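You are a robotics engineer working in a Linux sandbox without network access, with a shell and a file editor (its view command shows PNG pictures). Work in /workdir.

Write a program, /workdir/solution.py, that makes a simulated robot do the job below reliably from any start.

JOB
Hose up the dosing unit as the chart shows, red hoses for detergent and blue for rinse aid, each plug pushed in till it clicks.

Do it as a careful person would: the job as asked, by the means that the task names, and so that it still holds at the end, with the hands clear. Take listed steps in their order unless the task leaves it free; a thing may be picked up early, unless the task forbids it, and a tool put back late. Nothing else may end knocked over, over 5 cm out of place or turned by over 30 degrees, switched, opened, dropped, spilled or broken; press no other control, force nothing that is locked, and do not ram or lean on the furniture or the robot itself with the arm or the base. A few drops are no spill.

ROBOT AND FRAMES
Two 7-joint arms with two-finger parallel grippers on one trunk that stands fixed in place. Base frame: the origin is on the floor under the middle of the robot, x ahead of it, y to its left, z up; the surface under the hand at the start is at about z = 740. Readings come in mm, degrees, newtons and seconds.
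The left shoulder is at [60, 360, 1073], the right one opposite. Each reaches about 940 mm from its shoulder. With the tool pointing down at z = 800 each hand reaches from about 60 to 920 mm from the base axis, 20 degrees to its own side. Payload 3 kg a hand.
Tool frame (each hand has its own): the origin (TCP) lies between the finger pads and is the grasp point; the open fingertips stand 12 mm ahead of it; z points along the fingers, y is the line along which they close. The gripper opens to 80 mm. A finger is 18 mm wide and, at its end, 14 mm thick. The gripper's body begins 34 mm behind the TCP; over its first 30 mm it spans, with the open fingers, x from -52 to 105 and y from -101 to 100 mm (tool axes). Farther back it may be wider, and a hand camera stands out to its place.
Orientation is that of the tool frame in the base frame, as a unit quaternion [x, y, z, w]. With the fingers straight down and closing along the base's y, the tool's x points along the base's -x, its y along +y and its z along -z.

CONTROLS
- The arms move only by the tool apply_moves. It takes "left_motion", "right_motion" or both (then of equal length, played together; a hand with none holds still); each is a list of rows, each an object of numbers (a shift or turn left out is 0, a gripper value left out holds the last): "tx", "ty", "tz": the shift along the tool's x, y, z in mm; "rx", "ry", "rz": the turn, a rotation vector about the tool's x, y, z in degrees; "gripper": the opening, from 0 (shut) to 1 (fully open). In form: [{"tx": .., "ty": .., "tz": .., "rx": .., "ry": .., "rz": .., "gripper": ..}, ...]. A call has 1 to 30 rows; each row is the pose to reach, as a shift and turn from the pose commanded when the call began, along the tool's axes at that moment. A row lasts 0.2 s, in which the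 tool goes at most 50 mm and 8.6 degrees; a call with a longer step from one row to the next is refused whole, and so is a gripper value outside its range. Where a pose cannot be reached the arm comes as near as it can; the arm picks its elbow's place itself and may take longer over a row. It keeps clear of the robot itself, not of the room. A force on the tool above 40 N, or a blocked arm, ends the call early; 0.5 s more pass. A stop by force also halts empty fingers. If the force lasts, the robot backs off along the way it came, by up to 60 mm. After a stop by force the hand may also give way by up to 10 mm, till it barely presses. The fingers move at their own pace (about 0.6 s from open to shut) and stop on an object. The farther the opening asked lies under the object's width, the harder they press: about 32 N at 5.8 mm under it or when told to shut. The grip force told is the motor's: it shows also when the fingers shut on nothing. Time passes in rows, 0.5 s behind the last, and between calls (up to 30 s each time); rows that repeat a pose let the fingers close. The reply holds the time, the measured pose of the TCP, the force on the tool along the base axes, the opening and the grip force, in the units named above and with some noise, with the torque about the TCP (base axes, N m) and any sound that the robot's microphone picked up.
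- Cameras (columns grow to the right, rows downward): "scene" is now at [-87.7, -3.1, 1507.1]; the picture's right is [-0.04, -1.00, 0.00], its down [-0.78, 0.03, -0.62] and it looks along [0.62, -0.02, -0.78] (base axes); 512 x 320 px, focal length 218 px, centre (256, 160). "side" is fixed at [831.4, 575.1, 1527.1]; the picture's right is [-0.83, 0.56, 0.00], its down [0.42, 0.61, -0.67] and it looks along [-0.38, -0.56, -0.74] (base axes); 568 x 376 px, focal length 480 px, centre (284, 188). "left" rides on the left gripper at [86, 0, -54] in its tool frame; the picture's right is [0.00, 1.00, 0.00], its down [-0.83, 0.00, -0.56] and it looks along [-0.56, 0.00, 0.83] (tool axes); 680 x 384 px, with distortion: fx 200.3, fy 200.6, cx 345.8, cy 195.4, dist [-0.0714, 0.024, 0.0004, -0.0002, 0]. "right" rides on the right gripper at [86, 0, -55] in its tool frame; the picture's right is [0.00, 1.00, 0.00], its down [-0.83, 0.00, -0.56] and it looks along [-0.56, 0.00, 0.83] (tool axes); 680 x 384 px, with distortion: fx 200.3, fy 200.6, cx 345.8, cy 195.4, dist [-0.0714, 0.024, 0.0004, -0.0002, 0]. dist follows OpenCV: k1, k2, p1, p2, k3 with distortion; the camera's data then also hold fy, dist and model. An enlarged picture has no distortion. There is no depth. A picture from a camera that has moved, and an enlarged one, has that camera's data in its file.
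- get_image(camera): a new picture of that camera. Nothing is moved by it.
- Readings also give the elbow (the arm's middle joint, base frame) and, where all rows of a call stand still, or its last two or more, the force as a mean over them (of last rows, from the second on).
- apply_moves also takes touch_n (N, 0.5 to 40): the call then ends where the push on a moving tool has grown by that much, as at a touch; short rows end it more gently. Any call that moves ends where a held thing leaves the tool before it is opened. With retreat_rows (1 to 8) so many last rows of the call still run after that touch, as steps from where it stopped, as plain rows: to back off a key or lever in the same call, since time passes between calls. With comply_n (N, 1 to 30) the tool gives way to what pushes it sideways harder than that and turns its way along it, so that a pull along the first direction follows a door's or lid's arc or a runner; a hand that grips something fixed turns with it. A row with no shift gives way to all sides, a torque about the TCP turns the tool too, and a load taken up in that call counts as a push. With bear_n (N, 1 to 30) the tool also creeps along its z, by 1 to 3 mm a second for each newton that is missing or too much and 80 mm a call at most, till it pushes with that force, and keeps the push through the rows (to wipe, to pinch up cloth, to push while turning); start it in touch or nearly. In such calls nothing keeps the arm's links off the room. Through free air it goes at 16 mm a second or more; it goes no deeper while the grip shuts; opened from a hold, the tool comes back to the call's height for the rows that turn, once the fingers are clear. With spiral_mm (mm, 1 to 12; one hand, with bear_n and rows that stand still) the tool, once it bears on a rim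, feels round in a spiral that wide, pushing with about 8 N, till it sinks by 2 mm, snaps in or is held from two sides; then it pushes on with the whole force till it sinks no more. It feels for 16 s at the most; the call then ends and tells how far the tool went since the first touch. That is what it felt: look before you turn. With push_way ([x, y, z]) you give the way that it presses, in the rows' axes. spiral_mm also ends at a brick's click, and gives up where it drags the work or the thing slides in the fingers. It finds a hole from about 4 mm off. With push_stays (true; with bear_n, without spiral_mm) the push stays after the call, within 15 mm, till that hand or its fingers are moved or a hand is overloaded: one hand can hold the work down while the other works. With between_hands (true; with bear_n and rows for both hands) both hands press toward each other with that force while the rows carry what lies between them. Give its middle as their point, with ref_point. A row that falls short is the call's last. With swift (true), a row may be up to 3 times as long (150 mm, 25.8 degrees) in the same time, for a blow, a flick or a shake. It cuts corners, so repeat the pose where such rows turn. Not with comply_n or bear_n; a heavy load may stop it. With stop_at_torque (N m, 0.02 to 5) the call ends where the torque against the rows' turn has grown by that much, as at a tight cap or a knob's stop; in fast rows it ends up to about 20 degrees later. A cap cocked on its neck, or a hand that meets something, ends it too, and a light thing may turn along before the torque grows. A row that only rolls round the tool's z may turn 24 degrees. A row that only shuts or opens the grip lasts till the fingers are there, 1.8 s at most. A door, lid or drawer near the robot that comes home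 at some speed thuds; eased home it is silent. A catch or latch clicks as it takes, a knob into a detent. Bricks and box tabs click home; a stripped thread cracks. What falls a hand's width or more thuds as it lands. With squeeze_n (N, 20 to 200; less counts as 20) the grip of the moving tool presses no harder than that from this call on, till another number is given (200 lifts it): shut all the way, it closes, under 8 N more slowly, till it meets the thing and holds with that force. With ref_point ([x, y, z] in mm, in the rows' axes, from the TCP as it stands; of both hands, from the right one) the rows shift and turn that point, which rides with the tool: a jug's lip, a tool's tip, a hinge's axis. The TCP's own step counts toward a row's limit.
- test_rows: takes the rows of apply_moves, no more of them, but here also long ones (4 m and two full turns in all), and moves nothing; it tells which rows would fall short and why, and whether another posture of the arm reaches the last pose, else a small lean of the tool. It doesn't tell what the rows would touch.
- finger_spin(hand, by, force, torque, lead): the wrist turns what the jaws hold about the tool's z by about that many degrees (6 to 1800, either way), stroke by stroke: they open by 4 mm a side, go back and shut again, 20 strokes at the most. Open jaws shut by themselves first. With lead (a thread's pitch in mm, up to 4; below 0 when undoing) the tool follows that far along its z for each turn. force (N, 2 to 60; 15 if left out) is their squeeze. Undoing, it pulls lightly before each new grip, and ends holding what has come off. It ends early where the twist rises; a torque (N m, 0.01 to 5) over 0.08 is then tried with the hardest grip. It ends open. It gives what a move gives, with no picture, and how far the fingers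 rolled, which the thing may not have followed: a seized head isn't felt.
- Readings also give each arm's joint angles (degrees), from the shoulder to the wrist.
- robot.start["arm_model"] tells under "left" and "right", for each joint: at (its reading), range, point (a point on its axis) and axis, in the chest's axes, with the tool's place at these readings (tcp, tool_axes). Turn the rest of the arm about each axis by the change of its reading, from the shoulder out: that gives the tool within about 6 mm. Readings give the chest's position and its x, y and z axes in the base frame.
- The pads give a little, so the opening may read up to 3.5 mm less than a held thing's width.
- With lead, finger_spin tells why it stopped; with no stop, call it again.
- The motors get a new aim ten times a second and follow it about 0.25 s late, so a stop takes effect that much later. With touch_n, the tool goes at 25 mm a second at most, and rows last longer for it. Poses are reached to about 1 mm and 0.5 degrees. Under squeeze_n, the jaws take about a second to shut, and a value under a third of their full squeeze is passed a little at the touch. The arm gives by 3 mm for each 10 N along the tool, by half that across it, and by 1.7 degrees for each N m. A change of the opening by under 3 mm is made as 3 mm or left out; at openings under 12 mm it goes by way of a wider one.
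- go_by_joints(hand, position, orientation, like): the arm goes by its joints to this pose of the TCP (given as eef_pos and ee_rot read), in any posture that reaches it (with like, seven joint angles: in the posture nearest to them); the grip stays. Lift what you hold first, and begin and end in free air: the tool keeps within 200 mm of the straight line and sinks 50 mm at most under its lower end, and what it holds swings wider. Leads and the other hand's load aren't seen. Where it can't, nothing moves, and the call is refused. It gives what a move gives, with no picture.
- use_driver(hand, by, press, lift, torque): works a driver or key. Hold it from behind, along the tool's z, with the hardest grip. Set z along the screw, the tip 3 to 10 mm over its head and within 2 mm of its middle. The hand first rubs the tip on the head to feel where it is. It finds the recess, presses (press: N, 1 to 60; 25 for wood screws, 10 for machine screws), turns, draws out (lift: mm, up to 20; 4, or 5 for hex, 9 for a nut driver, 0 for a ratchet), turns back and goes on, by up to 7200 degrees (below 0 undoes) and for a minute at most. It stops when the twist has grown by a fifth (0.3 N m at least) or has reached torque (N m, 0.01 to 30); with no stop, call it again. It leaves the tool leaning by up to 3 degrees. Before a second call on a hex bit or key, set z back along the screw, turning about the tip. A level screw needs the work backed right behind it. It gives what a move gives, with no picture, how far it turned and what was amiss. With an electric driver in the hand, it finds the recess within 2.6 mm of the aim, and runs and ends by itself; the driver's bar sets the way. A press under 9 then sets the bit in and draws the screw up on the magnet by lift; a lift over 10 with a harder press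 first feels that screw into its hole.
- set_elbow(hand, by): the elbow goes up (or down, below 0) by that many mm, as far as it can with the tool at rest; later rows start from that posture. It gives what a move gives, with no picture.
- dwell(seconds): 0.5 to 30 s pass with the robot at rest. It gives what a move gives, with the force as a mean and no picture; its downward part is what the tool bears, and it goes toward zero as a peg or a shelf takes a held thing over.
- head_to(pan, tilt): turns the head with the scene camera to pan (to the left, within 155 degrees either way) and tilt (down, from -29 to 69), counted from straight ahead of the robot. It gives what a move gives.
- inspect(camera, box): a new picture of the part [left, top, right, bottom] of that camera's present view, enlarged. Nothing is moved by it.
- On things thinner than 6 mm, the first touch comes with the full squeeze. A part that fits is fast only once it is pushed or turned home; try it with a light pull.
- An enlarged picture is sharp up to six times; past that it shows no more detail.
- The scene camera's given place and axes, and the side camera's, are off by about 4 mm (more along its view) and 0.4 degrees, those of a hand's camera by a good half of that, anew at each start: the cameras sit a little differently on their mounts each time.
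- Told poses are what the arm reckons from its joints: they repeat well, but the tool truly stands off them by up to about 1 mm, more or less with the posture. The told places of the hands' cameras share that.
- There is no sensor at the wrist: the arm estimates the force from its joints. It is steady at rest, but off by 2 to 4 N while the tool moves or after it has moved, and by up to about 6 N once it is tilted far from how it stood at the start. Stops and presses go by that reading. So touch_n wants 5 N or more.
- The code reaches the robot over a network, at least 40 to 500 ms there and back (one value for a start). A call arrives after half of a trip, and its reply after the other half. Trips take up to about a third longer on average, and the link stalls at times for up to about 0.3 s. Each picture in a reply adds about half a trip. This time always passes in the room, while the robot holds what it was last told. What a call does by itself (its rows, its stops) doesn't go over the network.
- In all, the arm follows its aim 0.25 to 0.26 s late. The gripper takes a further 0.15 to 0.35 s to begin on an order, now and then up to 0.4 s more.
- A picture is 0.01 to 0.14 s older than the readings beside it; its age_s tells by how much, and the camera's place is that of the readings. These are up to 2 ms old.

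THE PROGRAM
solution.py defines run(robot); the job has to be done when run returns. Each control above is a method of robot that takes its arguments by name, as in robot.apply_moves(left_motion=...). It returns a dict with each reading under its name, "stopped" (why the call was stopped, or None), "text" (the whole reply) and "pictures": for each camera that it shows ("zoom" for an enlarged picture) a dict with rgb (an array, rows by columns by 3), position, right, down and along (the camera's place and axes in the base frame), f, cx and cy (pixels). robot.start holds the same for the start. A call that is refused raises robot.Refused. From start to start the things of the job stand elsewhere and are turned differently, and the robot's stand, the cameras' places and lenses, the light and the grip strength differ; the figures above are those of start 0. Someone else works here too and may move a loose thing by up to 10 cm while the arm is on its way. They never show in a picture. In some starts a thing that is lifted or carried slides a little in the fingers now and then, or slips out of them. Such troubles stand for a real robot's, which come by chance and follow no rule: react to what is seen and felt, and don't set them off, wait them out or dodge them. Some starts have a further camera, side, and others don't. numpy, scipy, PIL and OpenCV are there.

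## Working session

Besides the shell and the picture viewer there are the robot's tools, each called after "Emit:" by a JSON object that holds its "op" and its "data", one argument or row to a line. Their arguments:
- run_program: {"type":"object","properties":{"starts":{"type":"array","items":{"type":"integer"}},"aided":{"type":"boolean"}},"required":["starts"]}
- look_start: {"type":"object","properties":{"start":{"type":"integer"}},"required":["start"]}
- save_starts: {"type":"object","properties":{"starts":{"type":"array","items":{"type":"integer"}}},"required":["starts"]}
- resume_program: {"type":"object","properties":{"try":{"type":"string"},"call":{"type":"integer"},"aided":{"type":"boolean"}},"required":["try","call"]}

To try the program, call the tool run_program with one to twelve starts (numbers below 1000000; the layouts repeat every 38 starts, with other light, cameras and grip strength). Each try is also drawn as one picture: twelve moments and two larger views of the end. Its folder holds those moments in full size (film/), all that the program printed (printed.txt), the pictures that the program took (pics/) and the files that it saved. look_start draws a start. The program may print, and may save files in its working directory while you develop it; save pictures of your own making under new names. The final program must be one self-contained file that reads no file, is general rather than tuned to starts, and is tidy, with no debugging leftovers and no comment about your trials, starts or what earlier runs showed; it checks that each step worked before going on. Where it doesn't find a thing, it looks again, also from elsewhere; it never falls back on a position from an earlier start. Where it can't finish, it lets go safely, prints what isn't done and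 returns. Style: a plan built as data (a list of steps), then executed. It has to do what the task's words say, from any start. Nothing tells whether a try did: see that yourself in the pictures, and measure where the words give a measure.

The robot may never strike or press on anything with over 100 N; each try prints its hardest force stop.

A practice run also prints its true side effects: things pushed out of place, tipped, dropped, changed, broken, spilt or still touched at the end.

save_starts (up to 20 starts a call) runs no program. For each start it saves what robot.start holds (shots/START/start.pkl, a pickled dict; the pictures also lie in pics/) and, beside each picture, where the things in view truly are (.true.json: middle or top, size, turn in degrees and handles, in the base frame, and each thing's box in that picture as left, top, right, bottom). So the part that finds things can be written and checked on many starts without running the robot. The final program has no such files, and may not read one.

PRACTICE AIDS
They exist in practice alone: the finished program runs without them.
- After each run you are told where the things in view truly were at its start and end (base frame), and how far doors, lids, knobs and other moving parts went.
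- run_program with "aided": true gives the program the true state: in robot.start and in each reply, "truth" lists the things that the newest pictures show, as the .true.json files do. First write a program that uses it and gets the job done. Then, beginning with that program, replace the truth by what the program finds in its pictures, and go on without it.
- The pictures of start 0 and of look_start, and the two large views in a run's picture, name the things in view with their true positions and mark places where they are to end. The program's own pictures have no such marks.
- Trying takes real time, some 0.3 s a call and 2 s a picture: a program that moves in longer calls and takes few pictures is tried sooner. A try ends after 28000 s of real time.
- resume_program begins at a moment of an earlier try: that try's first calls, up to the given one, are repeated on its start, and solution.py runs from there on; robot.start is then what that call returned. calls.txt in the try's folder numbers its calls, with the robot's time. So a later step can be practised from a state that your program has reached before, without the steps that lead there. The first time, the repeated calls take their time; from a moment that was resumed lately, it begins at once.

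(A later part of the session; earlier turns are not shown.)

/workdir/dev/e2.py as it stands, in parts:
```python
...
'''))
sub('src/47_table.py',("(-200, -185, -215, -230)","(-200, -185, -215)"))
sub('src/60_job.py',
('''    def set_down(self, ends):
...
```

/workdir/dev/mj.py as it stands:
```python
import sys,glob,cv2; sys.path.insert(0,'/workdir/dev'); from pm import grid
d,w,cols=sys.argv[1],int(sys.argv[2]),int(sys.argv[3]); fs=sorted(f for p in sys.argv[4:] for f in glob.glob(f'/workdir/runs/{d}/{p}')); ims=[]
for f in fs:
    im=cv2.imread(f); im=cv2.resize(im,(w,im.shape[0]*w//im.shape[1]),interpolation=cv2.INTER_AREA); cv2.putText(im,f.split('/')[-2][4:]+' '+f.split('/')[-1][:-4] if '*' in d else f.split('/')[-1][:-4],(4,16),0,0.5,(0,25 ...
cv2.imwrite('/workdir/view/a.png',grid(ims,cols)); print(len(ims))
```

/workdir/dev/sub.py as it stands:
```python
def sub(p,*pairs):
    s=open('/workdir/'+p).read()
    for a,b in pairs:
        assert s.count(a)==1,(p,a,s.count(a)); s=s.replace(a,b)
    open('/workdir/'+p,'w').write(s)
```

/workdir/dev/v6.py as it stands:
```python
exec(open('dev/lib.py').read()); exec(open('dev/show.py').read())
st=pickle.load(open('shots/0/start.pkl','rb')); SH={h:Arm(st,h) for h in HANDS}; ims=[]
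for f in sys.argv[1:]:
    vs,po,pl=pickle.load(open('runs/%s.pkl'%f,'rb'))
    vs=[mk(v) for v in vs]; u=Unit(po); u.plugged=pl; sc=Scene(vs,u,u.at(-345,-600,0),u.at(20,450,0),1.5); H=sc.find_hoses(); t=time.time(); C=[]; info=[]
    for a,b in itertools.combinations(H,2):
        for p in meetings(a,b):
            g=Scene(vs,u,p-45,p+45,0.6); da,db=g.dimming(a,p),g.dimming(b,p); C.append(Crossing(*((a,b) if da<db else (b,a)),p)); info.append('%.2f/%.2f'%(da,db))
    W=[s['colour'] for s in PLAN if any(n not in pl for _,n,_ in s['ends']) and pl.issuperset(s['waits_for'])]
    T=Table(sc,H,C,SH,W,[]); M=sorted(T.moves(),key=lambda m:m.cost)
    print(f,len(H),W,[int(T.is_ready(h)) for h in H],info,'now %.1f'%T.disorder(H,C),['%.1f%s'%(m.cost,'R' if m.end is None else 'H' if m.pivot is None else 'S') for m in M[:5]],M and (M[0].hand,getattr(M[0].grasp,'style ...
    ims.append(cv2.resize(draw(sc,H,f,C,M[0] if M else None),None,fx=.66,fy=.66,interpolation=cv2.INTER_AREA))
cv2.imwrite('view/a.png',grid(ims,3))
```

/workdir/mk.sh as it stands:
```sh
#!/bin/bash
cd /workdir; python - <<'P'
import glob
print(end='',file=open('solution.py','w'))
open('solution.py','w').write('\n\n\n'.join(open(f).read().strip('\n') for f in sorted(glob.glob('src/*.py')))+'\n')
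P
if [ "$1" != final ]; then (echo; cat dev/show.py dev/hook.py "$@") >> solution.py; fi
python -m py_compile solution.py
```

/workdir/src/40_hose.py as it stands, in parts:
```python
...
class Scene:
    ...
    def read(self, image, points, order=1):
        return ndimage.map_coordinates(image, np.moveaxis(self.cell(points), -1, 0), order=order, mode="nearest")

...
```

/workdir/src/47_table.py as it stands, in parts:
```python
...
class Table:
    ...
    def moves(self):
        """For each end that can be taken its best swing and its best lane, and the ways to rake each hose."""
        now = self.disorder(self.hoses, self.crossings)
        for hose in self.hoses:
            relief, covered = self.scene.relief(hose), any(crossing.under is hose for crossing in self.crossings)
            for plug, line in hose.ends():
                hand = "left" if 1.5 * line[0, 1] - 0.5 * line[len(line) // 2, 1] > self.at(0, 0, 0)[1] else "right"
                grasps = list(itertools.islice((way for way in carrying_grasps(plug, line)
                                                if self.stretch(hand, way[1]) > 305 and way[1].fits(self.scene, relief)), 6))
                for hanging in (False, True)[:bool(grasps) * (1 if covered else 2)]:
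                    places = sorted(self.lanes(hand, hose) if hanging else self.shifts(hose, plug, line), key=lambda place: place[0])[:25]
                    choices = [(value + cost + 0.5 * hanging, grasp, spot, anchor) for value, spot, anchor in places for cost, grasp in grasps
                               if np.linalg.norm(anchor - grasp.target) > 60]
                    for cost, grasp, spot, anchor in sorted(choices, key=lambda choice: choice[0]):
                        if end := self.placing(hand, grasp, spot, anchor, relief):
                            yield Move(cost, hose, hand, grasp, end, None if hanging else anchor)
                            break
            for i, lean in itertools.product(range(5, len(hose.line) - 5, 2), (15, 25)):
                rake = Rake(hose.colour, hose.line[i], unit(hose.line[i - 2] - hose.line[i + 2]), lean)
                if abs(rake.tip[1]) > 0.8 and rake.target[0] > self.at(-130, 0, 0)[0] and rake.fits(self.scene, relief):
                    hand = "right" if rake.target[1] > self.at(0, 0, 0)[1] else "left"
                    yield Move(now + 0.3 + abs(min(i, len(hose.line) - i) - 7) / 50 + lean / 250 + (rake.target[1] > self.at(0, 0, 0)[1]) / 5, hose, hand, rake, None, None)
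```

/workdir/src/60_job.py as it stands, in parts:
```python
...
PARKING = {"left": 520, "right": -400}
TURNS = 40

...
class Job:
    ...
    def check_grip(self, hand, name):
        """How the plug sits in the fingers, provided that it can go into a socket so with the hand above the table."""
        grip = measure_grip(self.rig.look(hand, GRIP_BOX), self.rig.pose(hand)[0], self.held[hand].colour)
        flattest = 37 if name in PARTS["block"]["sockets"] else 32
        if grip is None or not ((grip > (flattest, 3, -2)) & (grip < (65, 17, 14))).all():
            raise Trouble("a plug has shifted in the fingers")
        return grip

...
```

View /workdir/view/a.png

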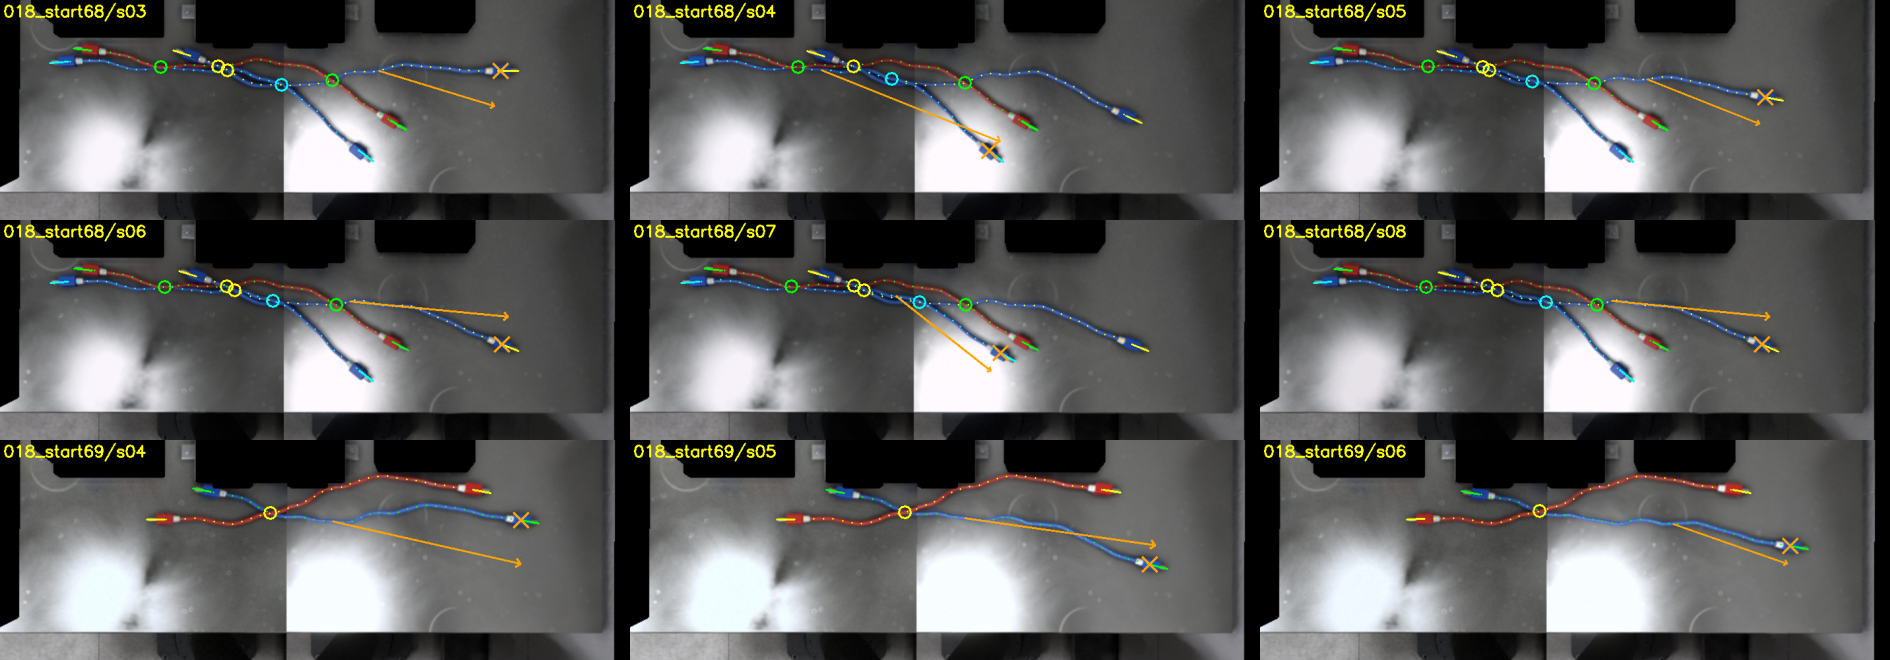

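```bash
cd /workdir && cp -r src /tmp/src_bak_021 && python - <<'P'
exec(open('dev/sub.py').read())
sub('src/47_table.py',("""choices = [(value + cost + 0.5 * hanging, grasp, spot, anchor) for value, spot, anchor in places for cost, grasp in grasps
                               if np.linalg.norm(anchor - grasp.target) > 60]""",
"""choices = [(value + cost + 0.5 * hanging + 0.7 * (value > now - 0.25), grasp, spot, anchor)
                               for value, spot, anchor in places for cost, grasp in grasps if np.linalg.norm(anchor - grasp.target) > 60]"""))
sub('src/60_job.py',("TURNS = 40","TURNS = 60"),("(grip > (flattest, 3, -2)) & (grip < (65, 17, 14))","(grip > (flattest, 3, -3)) & (grip < (68, 17, 14))"))
P
./mk.sh dev/x1.py && python dev/v6.py 018_start68/s03 018_start68/s04 018_start68/s05 018_start68/s06 018_start68/s07 018_start69/s05 018_start69/s06 | cut -c1-20,60-
```

```text
018_start68/s03 3 [''2.09/0.05', '0.01/0.22', '0.25/0.11', '0.04/2.25'] now 11.4 ['11.1S', '11.7R', '11.7R', '11.8R', '11.8R'] ('right', (0, 0, 1, 0, 0, 0))
018_start68/s04 3 [''2.08/0.06', '0.10/0.09', '0.06/2.38'] now 8.5 ['8.0S', '8.9R', '9.0R', '9.0R', '9.0R'] ('right', (0, 0, 1, 0, 0, 0))
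018_start68/s05 3 [''0.13/2.36', '0.01/0.00', '0.02/0.13', '0.01/2.46'] now 11.1 ['11.5R', '11.5R', '11.5R', '11.6R', '11.6R'] ('left', '')
018_start68/s06 3 [''1.98/0.09', '0.00/0.10', '0.01/0.00', '0.06/2.87'] now 11.1 ['11.6R', '11.6R', '11.7R', '11.7R', '11.7R'] ('left', '')
018_start68/s07 3 [''0.16/2.34', '0.08/0.03', '0.00/0.14', '0.09/2.14'] now 11.5 ['11.3S', '12.0R', '12.1R', '12.1R', '12.1R'] ('right', (0, 12, 1, 0, 0, 0))
018_start69/s05 2 ['3.6 ['4.1R', '4.2R', '4.2R', '4.2R', '4.2R'] ('right', '')
018_start69/s06 2 ['3.6 ['4.0R', '4.1R', '4.1R', '4.1R', '4.1R'] ('left', '')
```

Emit:
{"op": "run_program", "data": {
  "starts": [49,50,51,52,53,55,56,57,58,59,62,64]
}}

```text
start 49: the program ran to its end; ended at 581 s after 374 calls; force stops 0; side effects: none; picture: runs/021_start49/film.png
truly, at the start (base frame, mm): red hose middle [343.0, 63.0, 744.0]; red hose plug middle [341.0, 326.0, 748.0], turned -89.0 degrees; red hose plug middle [364.0, -200.0, 748.0], turned -79.0 degrees; blue hose middle [317.0, -96.0, 745.0]; blue hose plug middle [318.0, 169.0, 751.0], turned -175.0 degrees; blue hose plug middle [302.0, -360.0, 748.0], turned -40.0 degrees; red hose middle [435.0, -71.0, 744.0]; red hose plug middle [452.0, 190.0, 748.0], turned -39.0 degrees; red hose plug middle [422.0, -333.0, 748.0], turned -84.0 degrees; blue hose middle [483.0, 61.0, 744.0]; blue hose plug middle [475.0, 326.0, 748.0], turned -82.0 degrees; blue hose plug middle [488.0, -204.0, 748.0], turned -84.0 degrees; blanking plug middle [558.0, -285.0, 798.0], turned 90.0 degrees; hose chart middle [726.0, -123.0, 903.0], turned -104.0 degrees; stacking post middle [378.0, 430.0, 785.0], turned 90.0 degrees
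truly, at the end (base frame, mm): red hose middle [572.0, 93.0, 983.0]; red hose plug middle [550.0, 195.0, 875.0], turned 145.0 degrees; red hose plug middle [548.0, 60.0, 838.0], turned -10.0 degrees; blue hose middle [615.0, -201.0, 927.0]; blue hose plug middle [548.0, -120.0, 838.0], turned -175.0 degrees; blue hose plug middle [558.0, -237.0, 798.0], turned 25.0 degrees; red hose middle [588.0, -173.0, 917.0]; red hose plug middle [548.0, 4.0, 838.0], turned 95.0 degrees; red hose plug middle [558.0, -333.0, 798.0], turned 35.0 degrees; blue hose middle [549.0, 95.0, 968.0]; blue hose plug middle [550.0, 275.0, 875.0], turned 142.0 degrees; blue hose plug middle [548.0, -64.0, 838.0], turned 80.0 degrees; blanking plug middle [559.0, -285.0, 798.0], turned 90.0 degrees; hose chart middle [726.0, -123.0, 903.0], turned -104.0 degrees; stacking post middle [378.0, 430.0, 785.0], turned 90.0 degrees
No hose can be taken as seen from here.
No hose can be taken as seen from here.
No hose can be taken as seen from here.
No hose can be taken as seen from here.
No hose can be taken as seen from here.
All four hoses have clicked in and are seen in their sockets.
01H3RH2

start 50: the program ran to its end; ended at 632 s after 446 calls; force stops 0; side effects: none; picture: runs/021_start50/film.png
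truly, at the start (base frame, mm): red hose middle [303.0, 20.0, 744.0]; red hose plug middle [317.0, 284.0, 748.0], turned -65.0 degrees; red hose plug middle [290.0, -243.0, 748.0], turned -80.0 degrees; blue hose middle [339.0, -66.0, 744.0]; blue hose plug middle [337.0, 199.0, 748.0], turned -3.0 degrees; blue hose plug middle [358.0, -328.0, 748.0], turned 25.0 degrees; red hose middle [464.0, 17.0, 744.0]; red hose plug middle [441.0, 280.0, 748.0], turned -57.0 degrees; red hose plug middle [487.0, -246.0, 748.0], turned -74.0 degrees; blue hose middle [385.0, 16.0, 744.0]; blue hose plug middle [398.0, 280.0, 748.0], turned -82.0 degrees; blue hose plug middle [383.0, -248.0, 748.0], turned -86.0 degrees; blanking plug middle [558.0, -235.0, 798.0], turned 90.0 degrees; hose chart middle [730.0, -31.0, 903.0], turned -100.0 degrees; stacking post middle [378.0, 480.0, 785.0], turned 90.0 degrees; cross divider middle [585.0, 567.0, 771.0], turned -90.0 degrees
truly, at the end (base frame, mm): red hose middle [588.0, 143.0, 976.0]; red hose plug middle [550.0, 245.0, 875.0], turned 145.0 degrees; red hose plug middle [548.0, 110.0, 838.0], turned -10.0 degrees; blue hose middle [572.0, 141.0, 961.0]; blue hose plug middle [550.0, 325.0, 875.0], turned 142.0 degrees; blue hose plug middle [548.0, -14.0, 838.0], turned -10.0 degrees; red hose middle [577.0, -117.0, 924.0]; red hose plug middle [548.0, 54.0, 838.0], turned -85.0 degrees; red hose plug middle [558.0, -283.0, 798.0], turned 35.0 degrees; blue hose middle [622.0, -129.0, 923.0]; blue hose plug middle [548.0, -70.0, 838.0], turned -175.0 degrees; blue hose plug middle [558.0, -187.0, 798.0], turned 25.0 degrees; blanking plug middle [558.0, -235.0, 798.0], turned 90.0 degrees; hose chart middle [730.0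, -31.0, 903.0], turned -100.0 degrees; stacking post middle [378.0, 480.0, 785.0], turned 90.0 degrees
Trying anew: stopped in row 5 (left hand): the held thing left the tool.
Trying anew: a finger came down on something.
All four hoses have clicked in and are seen in their sockets.
1!S1S!S02RH3

start 51: the program ran to its end; ended at 736 s after 479 calls; force stops 0; side effects: none; picture: runs/021_start51/film.png
truly, at the start (base frame, mm): red hose middle [284.0, -47.0, 744.0]; red hose plug middle [291.0, 217.0, 748.0], turned -63.0 degrees; red hose plug middle [278.0, -310.0, 748.0], turned -80.0 degrees; blue hose middle [449.0, -138.0, 744.0]; blue hose plug middle [476.0, 125.0, 748.0], turned 36.0 degrees; blue hose plug middle [405.0, -398.0, 748.0], turned 41.0 degrees; red hose middle [407.0, 9.0, 748.0]; red hose plug middle [433.0, 271.0, 748.0], turned -112.0 degrees; red hose plug middle [372.0, -252.0, 748.0], turned 26.0 degrees; blue hose middle [394.0, 137.0, 744.0]; blue hose plug middle [374.0, 400.0, 748.0], turned -76.0 degrees; blue hose plug middle [420.0, -126.0, 748.0], turned -87.0 degrees; blanking plug middle [558.0, -235.0, 798.0], turned 90.0 degrees; hose chart middle [740.0, 100.0, 903.0], turned -94.0 degrees; stacking post middle [378.0, 480.0, 785.0], turned 90.0 degrees; cross divider middle [535.0, 567.0, 771.0], turned -90.0 degrees
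truly, at the end (base frame, mm): red hose middle [609.0, 148.0, 963.0]; red hose plug middle [550.0, 245.0, 875.0], turned 145.0 degrees; red hose plug middle [548.0, 110.0, 838.0], turned -10.0 degrees; blue hose middle [578.0, 140.0, 946.0]; blue hose plug middle [550.0, 325.0, 875.0], turned -128.0 degrees; blue hose plug middle [548.0, -14.0, 838.0], turned -100.0 degrees; red hose middle [585.0, -124.0, 922.0]; red hose plug middle [548.0, 54.0, 838.0], turned -175.0 degrees; red hose plug middle [558.0, -283.0, 798.0], turned 35.0 degrees; blue hose middle [612.0, -148.0, 930.0]; blue hose plug middle [548.0, -70.0, 838.0], turned -175.0 degrees; blue hose plug middle [558.0, -186.0, 798.0], turned 30.0 degrees; blanking plug middle [558.0, -235.0, 798.0], turned 91.0 degrees; hose chart middle [740.0, 100.0, 903.0], turned -94.0 degrees; stacking post middle [378.0, 480.0, 785.0], turned 90.0 degrees
Trying anew: an arm fell short of its pose.
All four hoses have clicked in and are seen in their sockets.
0HR!RSSR1HS23

start 52: the program ran to its end; ended at 801 s after 503 calls; force stops 0; side effects: none; picture: runs/021_start52/film.png
truly, at the start (base frame, mm): red hose middle [318.0, 98.0, 744.0]; red hose plug middle [320.0, 362.0, 748.0], turned -62.0 degrees; red hose plug middle [315.0, -165.0, 748.0], turned -80.0 degrees; blue hose middle [359.0, -8.0, 744.0]; blue hose plug middle [360.0, 256.0, 748.0], turned -62.0 degrees; blue hose plug middle [358.0, -271.0, 748.0], turned -79.0 degrees; red hose middle [447.0, -51.0, 744.0]; red hose plug middle [474.0, 211.0, 748.0], turned -68.0 degrees; red hose plug middle [421.0, -314.0, 748.0], turned -85.0 degrees; blue hose middle [417.0, 68.0, 744.0]; blue hose plug middle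 [409.0, 332.0, 748.0], turned -60.0 degrees; blue hose plug middle [424.0, -195.0, 748.0], turned -77.0 degrees; blanking plug middle [558.0, -235.0, 798.0], turned 90.0 degrees; hose chart middle [778.0, 25.0, 903.0], turned -83.0 degrees; stacking post middle [378.0, 480.0, 785.0], turned 90.0 degrees; stacking post middle [378.0, 538.0, 785.0], turned 90.0 degrees
truly, at the end (base frame, mm): red hose middle [624.0, 142.0, 943.0]; red hose plug middle [550.0, 245.0, 875.0], turned 145.0 degrees; red hose plug middle [548.0, 110.0, 838.0], turned -10.0 degrees; blue hose middle [621.0, -149.0, 921.0]; blue hose plug middle [548.0, -70.0, 838.0], turned -174.0 degrees; blue hose plug middle [558.0, -187.0, 798.0], turned 25.0 degrees; red hose middle [592.0, -124.0, 915.0]; red hose plug middle [548.0, 54.0, 838.0], turned 96.0 degrees; red hose plug middle [558.0, -283.0, 798.0], turned 35.0 degrees; blue hose middle [547.0, 143.0, 962.0]; blue hose plug middle [550.0, 325.0, 875.0], turned 52.0 degrees; blue hose plug middle [548.0, -14.0, 838.0], turned -10.0 degrees; blanking plug middle [558.0, -235.0, 798.0], turned 90.0 degrees; stacking post middle [378.0, 480.0, 785.0], turned 90.0 degrees; hose chart middle [778.0, 25.0, 903.0], turned -83.0 degrees
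Trying anew: stopped in row 5 (left hand): the held thing left the tool.
Trying anew: stopped in row 3 (right hand): the held thing left the tool.
All four hoses have clicked in and are seen in their sockets.
0!S0!u01H3H2

start 53: the program ran to its end; ended at 687 s after 458 calls; force stops 1, the hardest at 40 N; side effects: none; picture: runs/021_start53/film.png
truly, at the start (base frame, mm): red hose middle [277.0, 90.0, 744.0]; red hose plug middle [279.0, 354.0, 748.0], turned -62.0 degrees; red hose plug middle [274.0, -173.0, 748.0], turned -79.0 degrees; blue hose middle [308.0, -27.0, 744.0]; blue hose plug middle [334.0, 236.0, 748.0], turned -67.0 degrees; blue hose plug middle [283.0, -289.0, 748.0], turned -84.0 degrees; red hose middle [456.0, 33.0, 744.0]; red hose plug middle [467.0, 297.0, 748.0], turned -64.0 degrees; red hose plug middle [446.0, -230.0, 748.0], turned -81.0 degrees; blue hose middle [352.0, 55.0, 744.0]; blue hose plug middle [383.0, 317.0, 748.0], turned -69.0 degrees; blue hose plug middle [320.0, -207.0, 748.0], turned -86.0 degrees; blanking plug middle [558.0, -235.0, 798.0], turned 90.0 degrees; hose chart middle [792.0, -68.0, 903.0], turned -97.0 degrees; stacking post middle [378.0, 480.0, 785.0], turned 90.0 degrees; cross divider middle [585.0, 567.0, 771.0], turned -90.0 degrees
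truly, at the end (base frame, mm): red hose middle [583.0, 143.0, 979.0]; red hose plug middle [550.0, 245.0, 875.0], turned 146.0 degrees; red hose plug middle [548.0, 110.0, 838.0], turned -9.0 degrees; blue hose middle [569.0, 142.0, 962.0]; blue hose plug middle [550.0, 325.0, 875.0], turned 142.0 degrees; blue hose plug middle [548.0, -14.0, 838.0], turned -11.0 degrees; red hose middle [579.0, -123.0, 924.0]; red hose plug middle [548.0, 54.0, 838.0], turned -175.0 degrees; red hose plug middle [558.0, -283.0, 798.0], turned 35.0 degrees; blue hose middle [604.0, -154.0, 935.0]; blue hose plug middle [548.0, -70.0, 838.0], turned -175.0 degrees; blue hose plug middle [558.0, -187.0, 798.0], turned 26.0 degrees; blanking plug middle [558.0, -235.0, 798.0], turned 90.0 degrees; stacking post middle [378.0, 480.0, 785.0], turned 90.0 degrees; hose chart middle [792.0, -68.0, 903.0], turned -97.0 degrees
Trying anew: a plug has shifted in the fingers.
Trying anew: a plug has shifted in the fingers.
All four hoses have clicked in and are seen in their sockets.
S01!12!u2H3

start 55: the program ran to its end; ended at 540 s after 341 calls; force stops 0; side effects: none; picture: runs/021_start55/film.png
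truly, at the start (base frame, mm): red hose middle [329.0, 76.0, 744.0]; red hose plug middle [340.0, 336.0, 748.0], turned -3.0 degrees; red hose plug middle [334.0, -187.0, 748.0], turned 38.0 degrees; blue hose middle [380.0, -63.0, 744.0]; blue hose plug middle [352.0, 200.0, 748.0], turned -32.0 degrees; blue hose plug middle [378.0, -326.0, 748.0], turned -57.0 degrees; red hose middle [450.0, -110.0, 745.0]; red hose plug middle [443.0, 153.0, 749.0], turned 91.0 degrees; red hose plug middle [457.0, -374.0, 748.0], turned -65.0 degrees; blue hose middle [448.0, 82.0, 744.0]; blue hose plug middle [403.0, 342.0, 748.0], turned -62.0 degrees; blue hose plug middle [493.0, -177.0, 748.0], turned -63.0 degrees; blanking plug middle [558.0, -235.0, 798.0], turned 90.0 degrees; hose chart middle [701.0, -42.0, 903.0], turned -94.0 degrees; stacking post middle [378.0, 480.0, 785.0], turned 90.0 degrees; cross divider middle [585.0, 567.0, 771.0], turned -90.0 degrees
truly, at the end (base frame, mm): red hose middle [571.0, 118.0, 961.0]; red hose plug middle [550.0, 245.0, 875.0], turned 145.0 degrees; red hose plug middle [548.0, 110.0, 838.0], turned -9.0 degrees; blue hose middle [614.0, -153.0, 927.0]; blue hose plug middle [548.0, -70.0, 838.0], turned -175.0 degrees; blue hose plug middle [558.0, -187.0, 798.0], turned 25.0 degrees; red hose middle [586.0, -124.0, 918.0]; red hose plug middle [548.0, 54.0, 838.0], turned 95.0 degrees; red hose plug middle [558.0, -283.0, 798.0], turned 35.0 degrees; blue hose middle [571.0, 136.0, 961.0]; blue hose plug middle [550.0, 325.0, 875.0], turned 142.0 degrees; blue hose plug middle [548.0, -14.0, 838.0], turned -100.0 degrees; blanking plug middle [558.0, -234.0, 798.0], turned 91.0 degrees; hose chart middle [701.0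, -42.0, 903.0], turned -94.0 degrees; stacking post middle [378.0, 480.0, 785.0], turned 90.0 degrees
All four hoses have clicked in and are seen in their sockets.
01H3H2

start 56: the program ran to its end; ended at 508 s after 330 calls; force stops 0; side effects: none; picture: runs/021_start56/film.png
truly, at the start (base frame, mm): red hose middle [350.0, 126.0, 744.0]; red hose plug middle [351.0, 389.0, 748.0], turned -73.0 degrees; red hose plug middle [360.0, -138.0, 748.0], turned -81.0 degrees; blue hose middle [312.0, -47.0, 744.0]; blue hose plug middle [321.0, 216.0, 748.0], turned -79.0 degrees; blue hose plug middle [303.0, -311.0, 748.0], turned -87.0 degrees; red hose middle [459.0, -47.0, 744.0]; red hose plug middle [477.0, 216.0, 748.0], turned -66.0 degrees; red hose plug middle [441.0, -310.0, 748.0], turned -83.0 degrees; blue hose middle [405.0, 69.0, 744.0]; blue hose plug middle [421.0, 332.0, 748.0], turned -66.0 degrees; blue hose plug middle [389.0, -194.0, 748.0], turned -81.0 degrees; blanking plug middle [558.0, -235.0, 798.0], turned 90.0 degrees; hose chart middle [745.0, -82.0, 903.0], turned -100.0 degrees; stacking post middle [378.0, 480.0, 785.0], turned 90.0 degrees
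truly, at the end (base frame, mm): red hose middle [585.0, 144.0, 978.0]; red hose plug middle [550.0, 245.0, 875.0], turned 145.0 degrees; red hose plug middle [548.0, 110.0, 838.0], turned -10.0 degrees; blue hose middle [603.0, -155.0, 936.0]; blue hose plug middle [548.0, -70.0, 838.0], turned -175.0 degrees; blue hose plug middle [558.0, -187.0, 798.0], turned 25.0 degrees; red hose middle [577.0, -123.0, 920.0]; red hose plug middle [548.0, 54.0, 838.0], turned 95.0 degrees; red hose plug middle [558.0, -283.0, 798.0], turned 35.0 degrees; blue hose middle [560.0, 146.0, 960.0]; blue hose plug middle [550.0, 325.0, 875.0], turned 51.0 degrees; blue hose plug middle [548.0, -14.0, 838.0], turned -10.0 degrees; blanking plug middle [558.0, -235.0, 798.0], turned 90.0 degrees; hose chart middle [745.0, -82.0, 903.0], turned -100.0 degrees; stacking post middle [378.0, 480.0, 785.0], turned 90.0 degrees
All four hoses have clicked in and are seen in their sockets.
01H2H3

start 57: the program ran to its end; ended at 581 s after 326 calls; force stops 0; side effects: none; picture: runs/021_start57/film.png
truly, at the start (base frame, mm): red hose middle [281.0, 117.0, 744.0]; red hose plug middle [278.0, 380.0, 748.0], turned -61.0 degrees; red hose plug middle [283.0, -147.0, 748.0], turned -79.0 degrees; blue hose middle [371.0, -44.0, 744.0]; blue hose plug middle [341.0, 218.0, 748.0], turned -55.0 degrees; blue hose plug middle [402.0, -305.0, 748.0], turned -72.0 degrees; red hose middle [467.0, -92.0, 744.0]; red hose plug middle [467.0, 172.0, 748.0], turned -62.0 degrees; red hose plug middle [466.0, -355.0, 748.0], turned -79.0 degrees; blue hose middle [398.0, 131.0, 744.0]; blue hose plug middle [381.0, 394.0, 748.0], turned -58.0 degrees; blue hose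 plug middle [416.0, -132.0, 748.0], turned -75.0 degrees; hose chart middle [749.0, 81.0, 903.0], turned -103.0 degrees; blanking plug middle [558.0, -235.0, 798.0], turned 90.0 degrees; stacking post middle [378.0, 480.0, 785.0], turned 90.0 degrees; cross divider middle [585.0, 567.0, 771.0], turned -90.0 degrees
truly, at the end (base frame, mm): red hose middle [577.0, 143.0, 981.0]; red hose plug middle [550.0, 245.0, 875.0], turned 145.0 degrees; red hose plug middle [548.0, 110.0, 838.0], turned -10.0 degrees; blue hose middle [599.0, -155.0, 937.0]; blue hose plug middle [548.0, -70.0, 838.0], turned -175.0 degrees; blue hose plug middle [558.0, -187.0, 798.0], turned 25.0 degrees; red hose middle [577.0, -124.0, 924.0]; red hose plug middle [547.0, 54.0, 838.0], turned -175.0 degrees; red hose plug middle [558.0, -283.0, 798.0], turned 35.0 degrees; blue hose middle [564.0, 141.0, 964.0]; blue hose plug middle [550.0, 325.0, 875.0], turned 142.0 degrees; blue hose plug middle [547.0, -13.0, 838.0], turned -10.0 degrees; blanking plug middle [558.0, -235.0, 798.0], turned 90.0 degrees; hose chart middle [749.0, 81.0, 903.0], turned -103.0 degrees; stacking post middle [378.0, 480.0, 785.0], turned 90.0 degrees
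All four hoses have clicked in and are seen in their sockets.
01S2H3

start 58: the program ran to its end; ended at 669 s after 429 calls; force stops 0; side effects: none; picture: runs/021_start58/film.png
truly, at the start (base frame, mm): red hose middle [377.0, 76.0, 746.0]; red hose plug middle [451.0, 330.0, 748.0], turned -75.0 degrees; red hose plug middle [303.0, -177.0, 748.0], turned 57.0 degrees; blue hose middle [348.0, -87.0, 744.0]; blue hose plug middle [320.0, 173.0, 748.0], turned 45.0 degrees; blue hose plug middle [367.0, -346.0, 748.0], turned 71.0 degrees; red hose middle [470.0, -120.0, 744.0]; red hose plug middle [431.0, 142.0, 748.0], turned -59.0 degrees; red hose plug middle [511.0, -381.0, 748.0], turned -47.0 degrees; blue hose middle [429.0, 12.0, 746.0]; blue hose plug middle [380.0, 272.0, 748.0], turned 71.0 degrees; blue hose plug middle [469.0, -249.0, 748.0], turned -76.0 degrees; blanking plug middle [558.0, -235.0, 798.0], turned 90.0 degrees; cross divider middle [585.0, 567.0, 771.0], turned -90.0 degrees; stacking post middle [378.0, 480.0, 785.0], turned 90.0 degrees; cross divider middle [535.0, 567.0, 771.0], turned -90.0 degrees
truly, at the end (base frame, mm): red hose middle [578.0, -123.0, 920.0]; red hose plug middle [547.0, 54.0, 838.0], turned 96.0 degrees; red hose plug middle [558.0, -283.0, 798.0], turned 35.0 degrees; blue hose middle [603.0, -154.0, 935.0]; blue hose plug middle [548.0, -70.0, 838.0], turned -175.0 degrees; blue hose plug middle [558.0, -187.0, 798.0], turned 25.0 degrees; red hose middle [608.0, 146.0, 963.0]; red hose plug middle [550.0, 245.0, 875.0], turned 145.0 degrees; red hose plug middle [548.0, 110.0, 838.0], turned -10.0 degrees; blue hose middle [576.0, 137.0, 960.0]; blue hose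 plug middle [550.0, 325.0, 875.0], turned 142.0 degrees; blue hose plug middle [548.0, -14.0, 838.0], turned -10.0 degrees; blanking plug middle [558.0, -235.0, 798.0], turned 90.0 degrees; hose chart middle [752.0, 18.0, 903.0], turned -90.0 degrees; stacking post middle [378.0, 480.0, 785.0], turned 90.0 degrees
Trying anew: a plug has shifted in the fingers.
All four hoses have clicked in and are seen in their sockets.
S1!1H0H2H3

start 59: the program ran to its end; ended at 519 s after 330 calls; force stops 0; side effects: none; picture: runs/021_start59/film.png
truly, at the start (base frame, mm): red hose middle [303.0, 55.0, 744.0]; red hose plug middle [286.0, 318.0, 748.0], turned -58.0 degrees; red hose plug middle [321.0, -208.0, 748.0], turned -75.0 degrees; blue hose middle [358.0, -39.0, 744.0]; blue hose plug middle [315.0, 221.0, 748.0], turned -53.0 degrees; blue hose plug middle [400.0, -300.0, 748.0], turned -70.0 degrees; red hose middle [479.0, -77.0, 744.0]; red hose plug middle [470.0, 186.0, 748.0], turned -60.0 degrees; red hose plug middle [487.0, -341.0, 748.0], turned -77.0 degrees; blue hose middle [446.0, 74.0, 744.0]; blue hose plug middle [478.0, 335.0, 748.0], turned -69.0 degrees; blue hose plug middle [414.0, -188.0, 748.0], turned -86.0 degrees; blanking plug middle [558.0, -235.0, 798.0], turned 90.0 degrees; hose chart middle [762.0, -4.0, 903.0], turned -94.0 degrees; stacking post middle [378.0, 480.0, 785.0], turned 90.0 degrees; stacking post middle [378.0, 538.0, 785.0], turned 90.0 degrees
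truly, at the end (base frame, mm): red hose middle [586.0, 144.0, 977.0]; red hose plug middle [550.0, 245.0, 875.0], turned 145.0 degrees; red hose plug middle [548.0, 110.0, 838.0], turned -10.0 degrees; blue hose middle [604.0, -154.0, 935.0]; blue hose plug middle [548.0, -70.0, 838.0], turned -175.0 degrees; blue hose plug middle [558.0, -187.0, 798.0], turned 25.0 degrees; red hose middle [579.0, -122.0, 920.0]; red hose plug middle [548.0, 54.0, 838.0], turned 95.0 degrees; red hose plug middle [558.0, -283.0, 798.0], turned 35.0 degrees; blue hose middle [562.0, 145.0, 959.0]; blue hose plug middle [550.0, 325.0, 875.0], turned 51.0 degrees; blue hose plug middle [548.0, -14.0, 838.0], turned -10.0 degrees; blanking plug middle [558.0, -235.0, 798.0], turned 90.0 degrees; stacking post middle [378.0, 480.0, 785.0], turned 90.0 degrees; hose chart middle [762.0, -4.0, 903.0], turned -94.0 degrees
All four hoses have clicked in and are seen in their sockets.
01H2H3

start 62: the program ran to its end; ended at 497 s after 330 calls; force stops 0; side effects: none; picture: runs/021_start62/film.png
truly, at the start (base frame, mm): red hose middle [287.0, 90.0, 744.0]; red hose plug middle [282.0, 354.0, 748.0], turned -61.0 degrees; red hose plug middle [293.0, -173.0, 748.0], turned -78.0 degrees; blue hose middle [455.0, 49.0, 744.0]; blue hose plug middle [432.0, 312.0, 748.0], turned -57.0 degrees; blue hose plug middle [478.0, -213.0, 748.0], turned -74.0 degrees; red hose middle [416.0, -121.0, 744.0]; red hose plug middle [409.0, 142.0, 748.0], turned -60.0 degrees; red hose plug middle [422.0, -385.0, 748.0], turned -78.0 degrees; blue hose middle [388.0, -16.0, 744.0]; blue hose plug middle [393.0, 248.0, 748.0], turned -63.0 degrees; blue hose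 plug middle [382.0, -279.0, 748.0], turned -80.0 degrees; blanking plug middle [558.0, -285.0, 798.0], turned 90.0 degrees; hose chart middle [755.0, -115.0, 903.0], turned -106.0 degrees; cross divider middle [585.0, 517.0, 771.0], turned -90.0 degrees; cross divider middle [535.0, 517.0, 771.0], turned -90.0 degrees
truly, at the end (base frame, mm): red hose middle [580.0, 93.0, 980.0]; red hose plug middle [550.0, 195.0, 875.0], turned 144.0 degrees; red hose plug middle [548.0, 60.0, 838.0], turned -10.0 degrees; blue hose middle [567.0, 89.0, 962.0]; blue hose plug middle [550.0, 275.0, 875.0], turned 142.0 degrees; blue hose plug middle [548.0, -64.0, 838.0], turned -10.0 degrees; red hose middle [590.0, -175.0, 919.0]; red hose plug middle [548.0, 4.0, 838.0], turned -175.0 degrees; red hose plug middle [558.0, -333.0, 798.0], turned 35.0 degrees; blue hose middle [618.0, -201.0, 924.0]; blue hose plug middle [548.0, -120.0, 838.0], turned -175.0 degrees; blue hose plug middle [558.0, -237.0, 798.0], turned 25.0 degrees; blanking plug middle [559.0, -285.0, 798.0], turned 90.0 degrees; hose chart middle [755.0, -115.0, 903.0], turned -106.0 degrees; stacking post middle [378.0, 430.0, 785.0], turned 90.0 degrees
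All four hoses have clicked in and are seen in their sockets.
01H3H2

start 64: the program ran to its end; ended at 659 s after 429 calls; force stops 0; side effects: none; picture: runs/021_start64/film.png
truly, at the start (base frame, mm): red hose middle [296.0, 98.0, 744.0]; red hose plug middle [300.0, 361.0, 748.0], turned -63.0 degrees; red hose plug middle [292.0, -166.0, 748.0], turned -80.0 degrees; blue hose middle [401.0, -133.0, 744.0]; blue hose plug middle [340.0, 120.0, 748.0], turned 31.0 degrees; blue hose plug middle [451.0, -386.0, 748.0], turned 95.0 degrees; red hose middle [420.0, -35.0, 746.0]; red hose plug middle [412.0, 227.0, 748.0], turned 7.0 degrees; red hose plug middle [384.0, -294.0, 748.0], turned 52.0 degrees; blue hose middle [467.0, 57.0, 744.0]; blue hose plug middle [459.0, 321.0, 748.0], turned -80.0 degrees; blue hose plug middle [496.0, -206.0, 748.0], turned -74.0 degrees; blanking plug middle [558.0, -235.0, 798.0], turned 90.0 degrees; hose chart middle [787.0, -25.0, 903.0], turned -82.0 degrees; stacking post middle [378.0, 480.0, 785.0], turned 90.0 degrees; cross divider middle [535.0, 567.0, 771.0], turned -90.0 degrees
truly, at the end (base frame, mm): red hose middle [587.0, 141.0, 976.0]; red hose plug middle [550.0, 245.0, 875.0], turned 144.0 degrees; red hose plug middle [548.0, 110.0, 838.0], turned -10.0 degrees; blue hose middle [603.0, -155.0, 936.0]; blue hose plug middle [548.0, -70.0, 838.0], turned -175.0 degrees; blue hose plug middle [558.0, -187.0, 798.0], turned 25.0 degrees; red hose middle [576.0, -128.0, 925.0]; red hose plug middle [548.0, 54.0, 838.0], turned -175.0 degrees; red hose plug middle [558.0, -283.0, 798.0], turned 35.0 degrees; blue hose middle [570.0, 140.0, 963.0]; blue hose plug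 middle [550.0, 325.0, 875.0], turned 141.0 degrees; blue hose plug middle [548.0, -14.0, 838.0], turned -10.0 degrees; blanking plug middle [558.0, -235.0, 798.0], turned 90.0 degrees; stacking post middle [378.0, 480.0, 785.0], turned 90.0 degrees; hose chart middle [787.0, -25.0, 903.0], turned -82.0 degrees
Trying anew: a plug has shifted in the fingers.
Trying anew: a plug has shifted in the fingers.
All four hoses have clicked in and are seen in their sockets.
0S1!13!3RH2
```

```bash
cd /workdir && ls runs/021_start49 | tr '\n' ' ' && grep -E "hoses" runs/021_start49/log.txt | cut -c1-250 && python dev/mj.py 021_start49 630 3 'd*_top.jpg'
```

```text
calls.txt d01_top.jpg d02_top.jpg d03_top.jpg d04_edge0.jpg d05_top.jpg d06_top.jpg d07_top.jpg d08_top.jpg d09_top.jpg d10_top.jpg d11_top.jpg d12_top.jpg d13_edge0.jpg d14_top.jpg d15_top.jpg film film.png log.txt pics printed.txt s01.pkl s02.pkl s03.pkl s05.pkl s06.pkl s07.pkl s08.pkl s09.pkl s10.pkl s11.pkl s12.pkl s14.pkl s15.pkl solution.py    hoses [('red', 0, [[-126.0, -303.0, 265], [-96.0, 219.0, 81]]), ('blue', 0, [[-72.0, 356.0, 101], [-60.0, -172.0, 274]]), ('blue', 0, [[-231.0, 197.0, 95], [-247.0, -330.0, 269]]), ('red', 0, [[-184.0, -169.0, 277], [-208.0, 356.0, 90]])]
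   hoses [('red', 0, [[-96.0, 219.0, 81], [-126.0, -303.0, 265]]), ('blue', 0, [[-60.0, -172.0, 275], [-73.0, 356.0, 101]]), ('blue', 0, [[-247.0, -330.0, 269], [-231.0, 197.0, 96]])]
   hoses [('red', 0, [[-126.0, -303.0, 265], [-97.0, 219.0, 81]]), ('blue', 0, [[-60.0, -172.0, 274], [-73.0, 356.0, 101]])]
   hoses [('blue', 0, [[-73.0, 356.0, 101], [-60.0, -172.0, 274]]), ('red', 0, [[-205.0, 231.0, 90], [-191.0, -294.0, 273]])]
   hoses [('blue', 0, [[-60.0, -172.0, 274], [-72.0, 356.0, 101]])]
   hoses [('blue', 0, [[-60.0, -174.0, 274], [-72.0, 355.0, 100]])]
   hoses [('blue', 0, [[-73.0, 357.0, 101], [-60.0, -171.0, 276]])]
   hoses [('blue', 0, [[-60.0, -172.0, 274], [-72.0, 356.0, 101]])]
   hoses [('blue', 0, [[-60.0, -173.0, 274], [-72.0, 355.0, 100]])]
   hoses [('blue', 0, [[-72.0, 357.0, 101], [-60.0, -172.0, 275]])]
   hoses [('blue', 0, [[-97.0, 348.0, 69]])]
   hoses [('blue', 0, [[-212.0, -188.0, 261], [-201.0, 337.0, 102]])]
   hoses []
13
```

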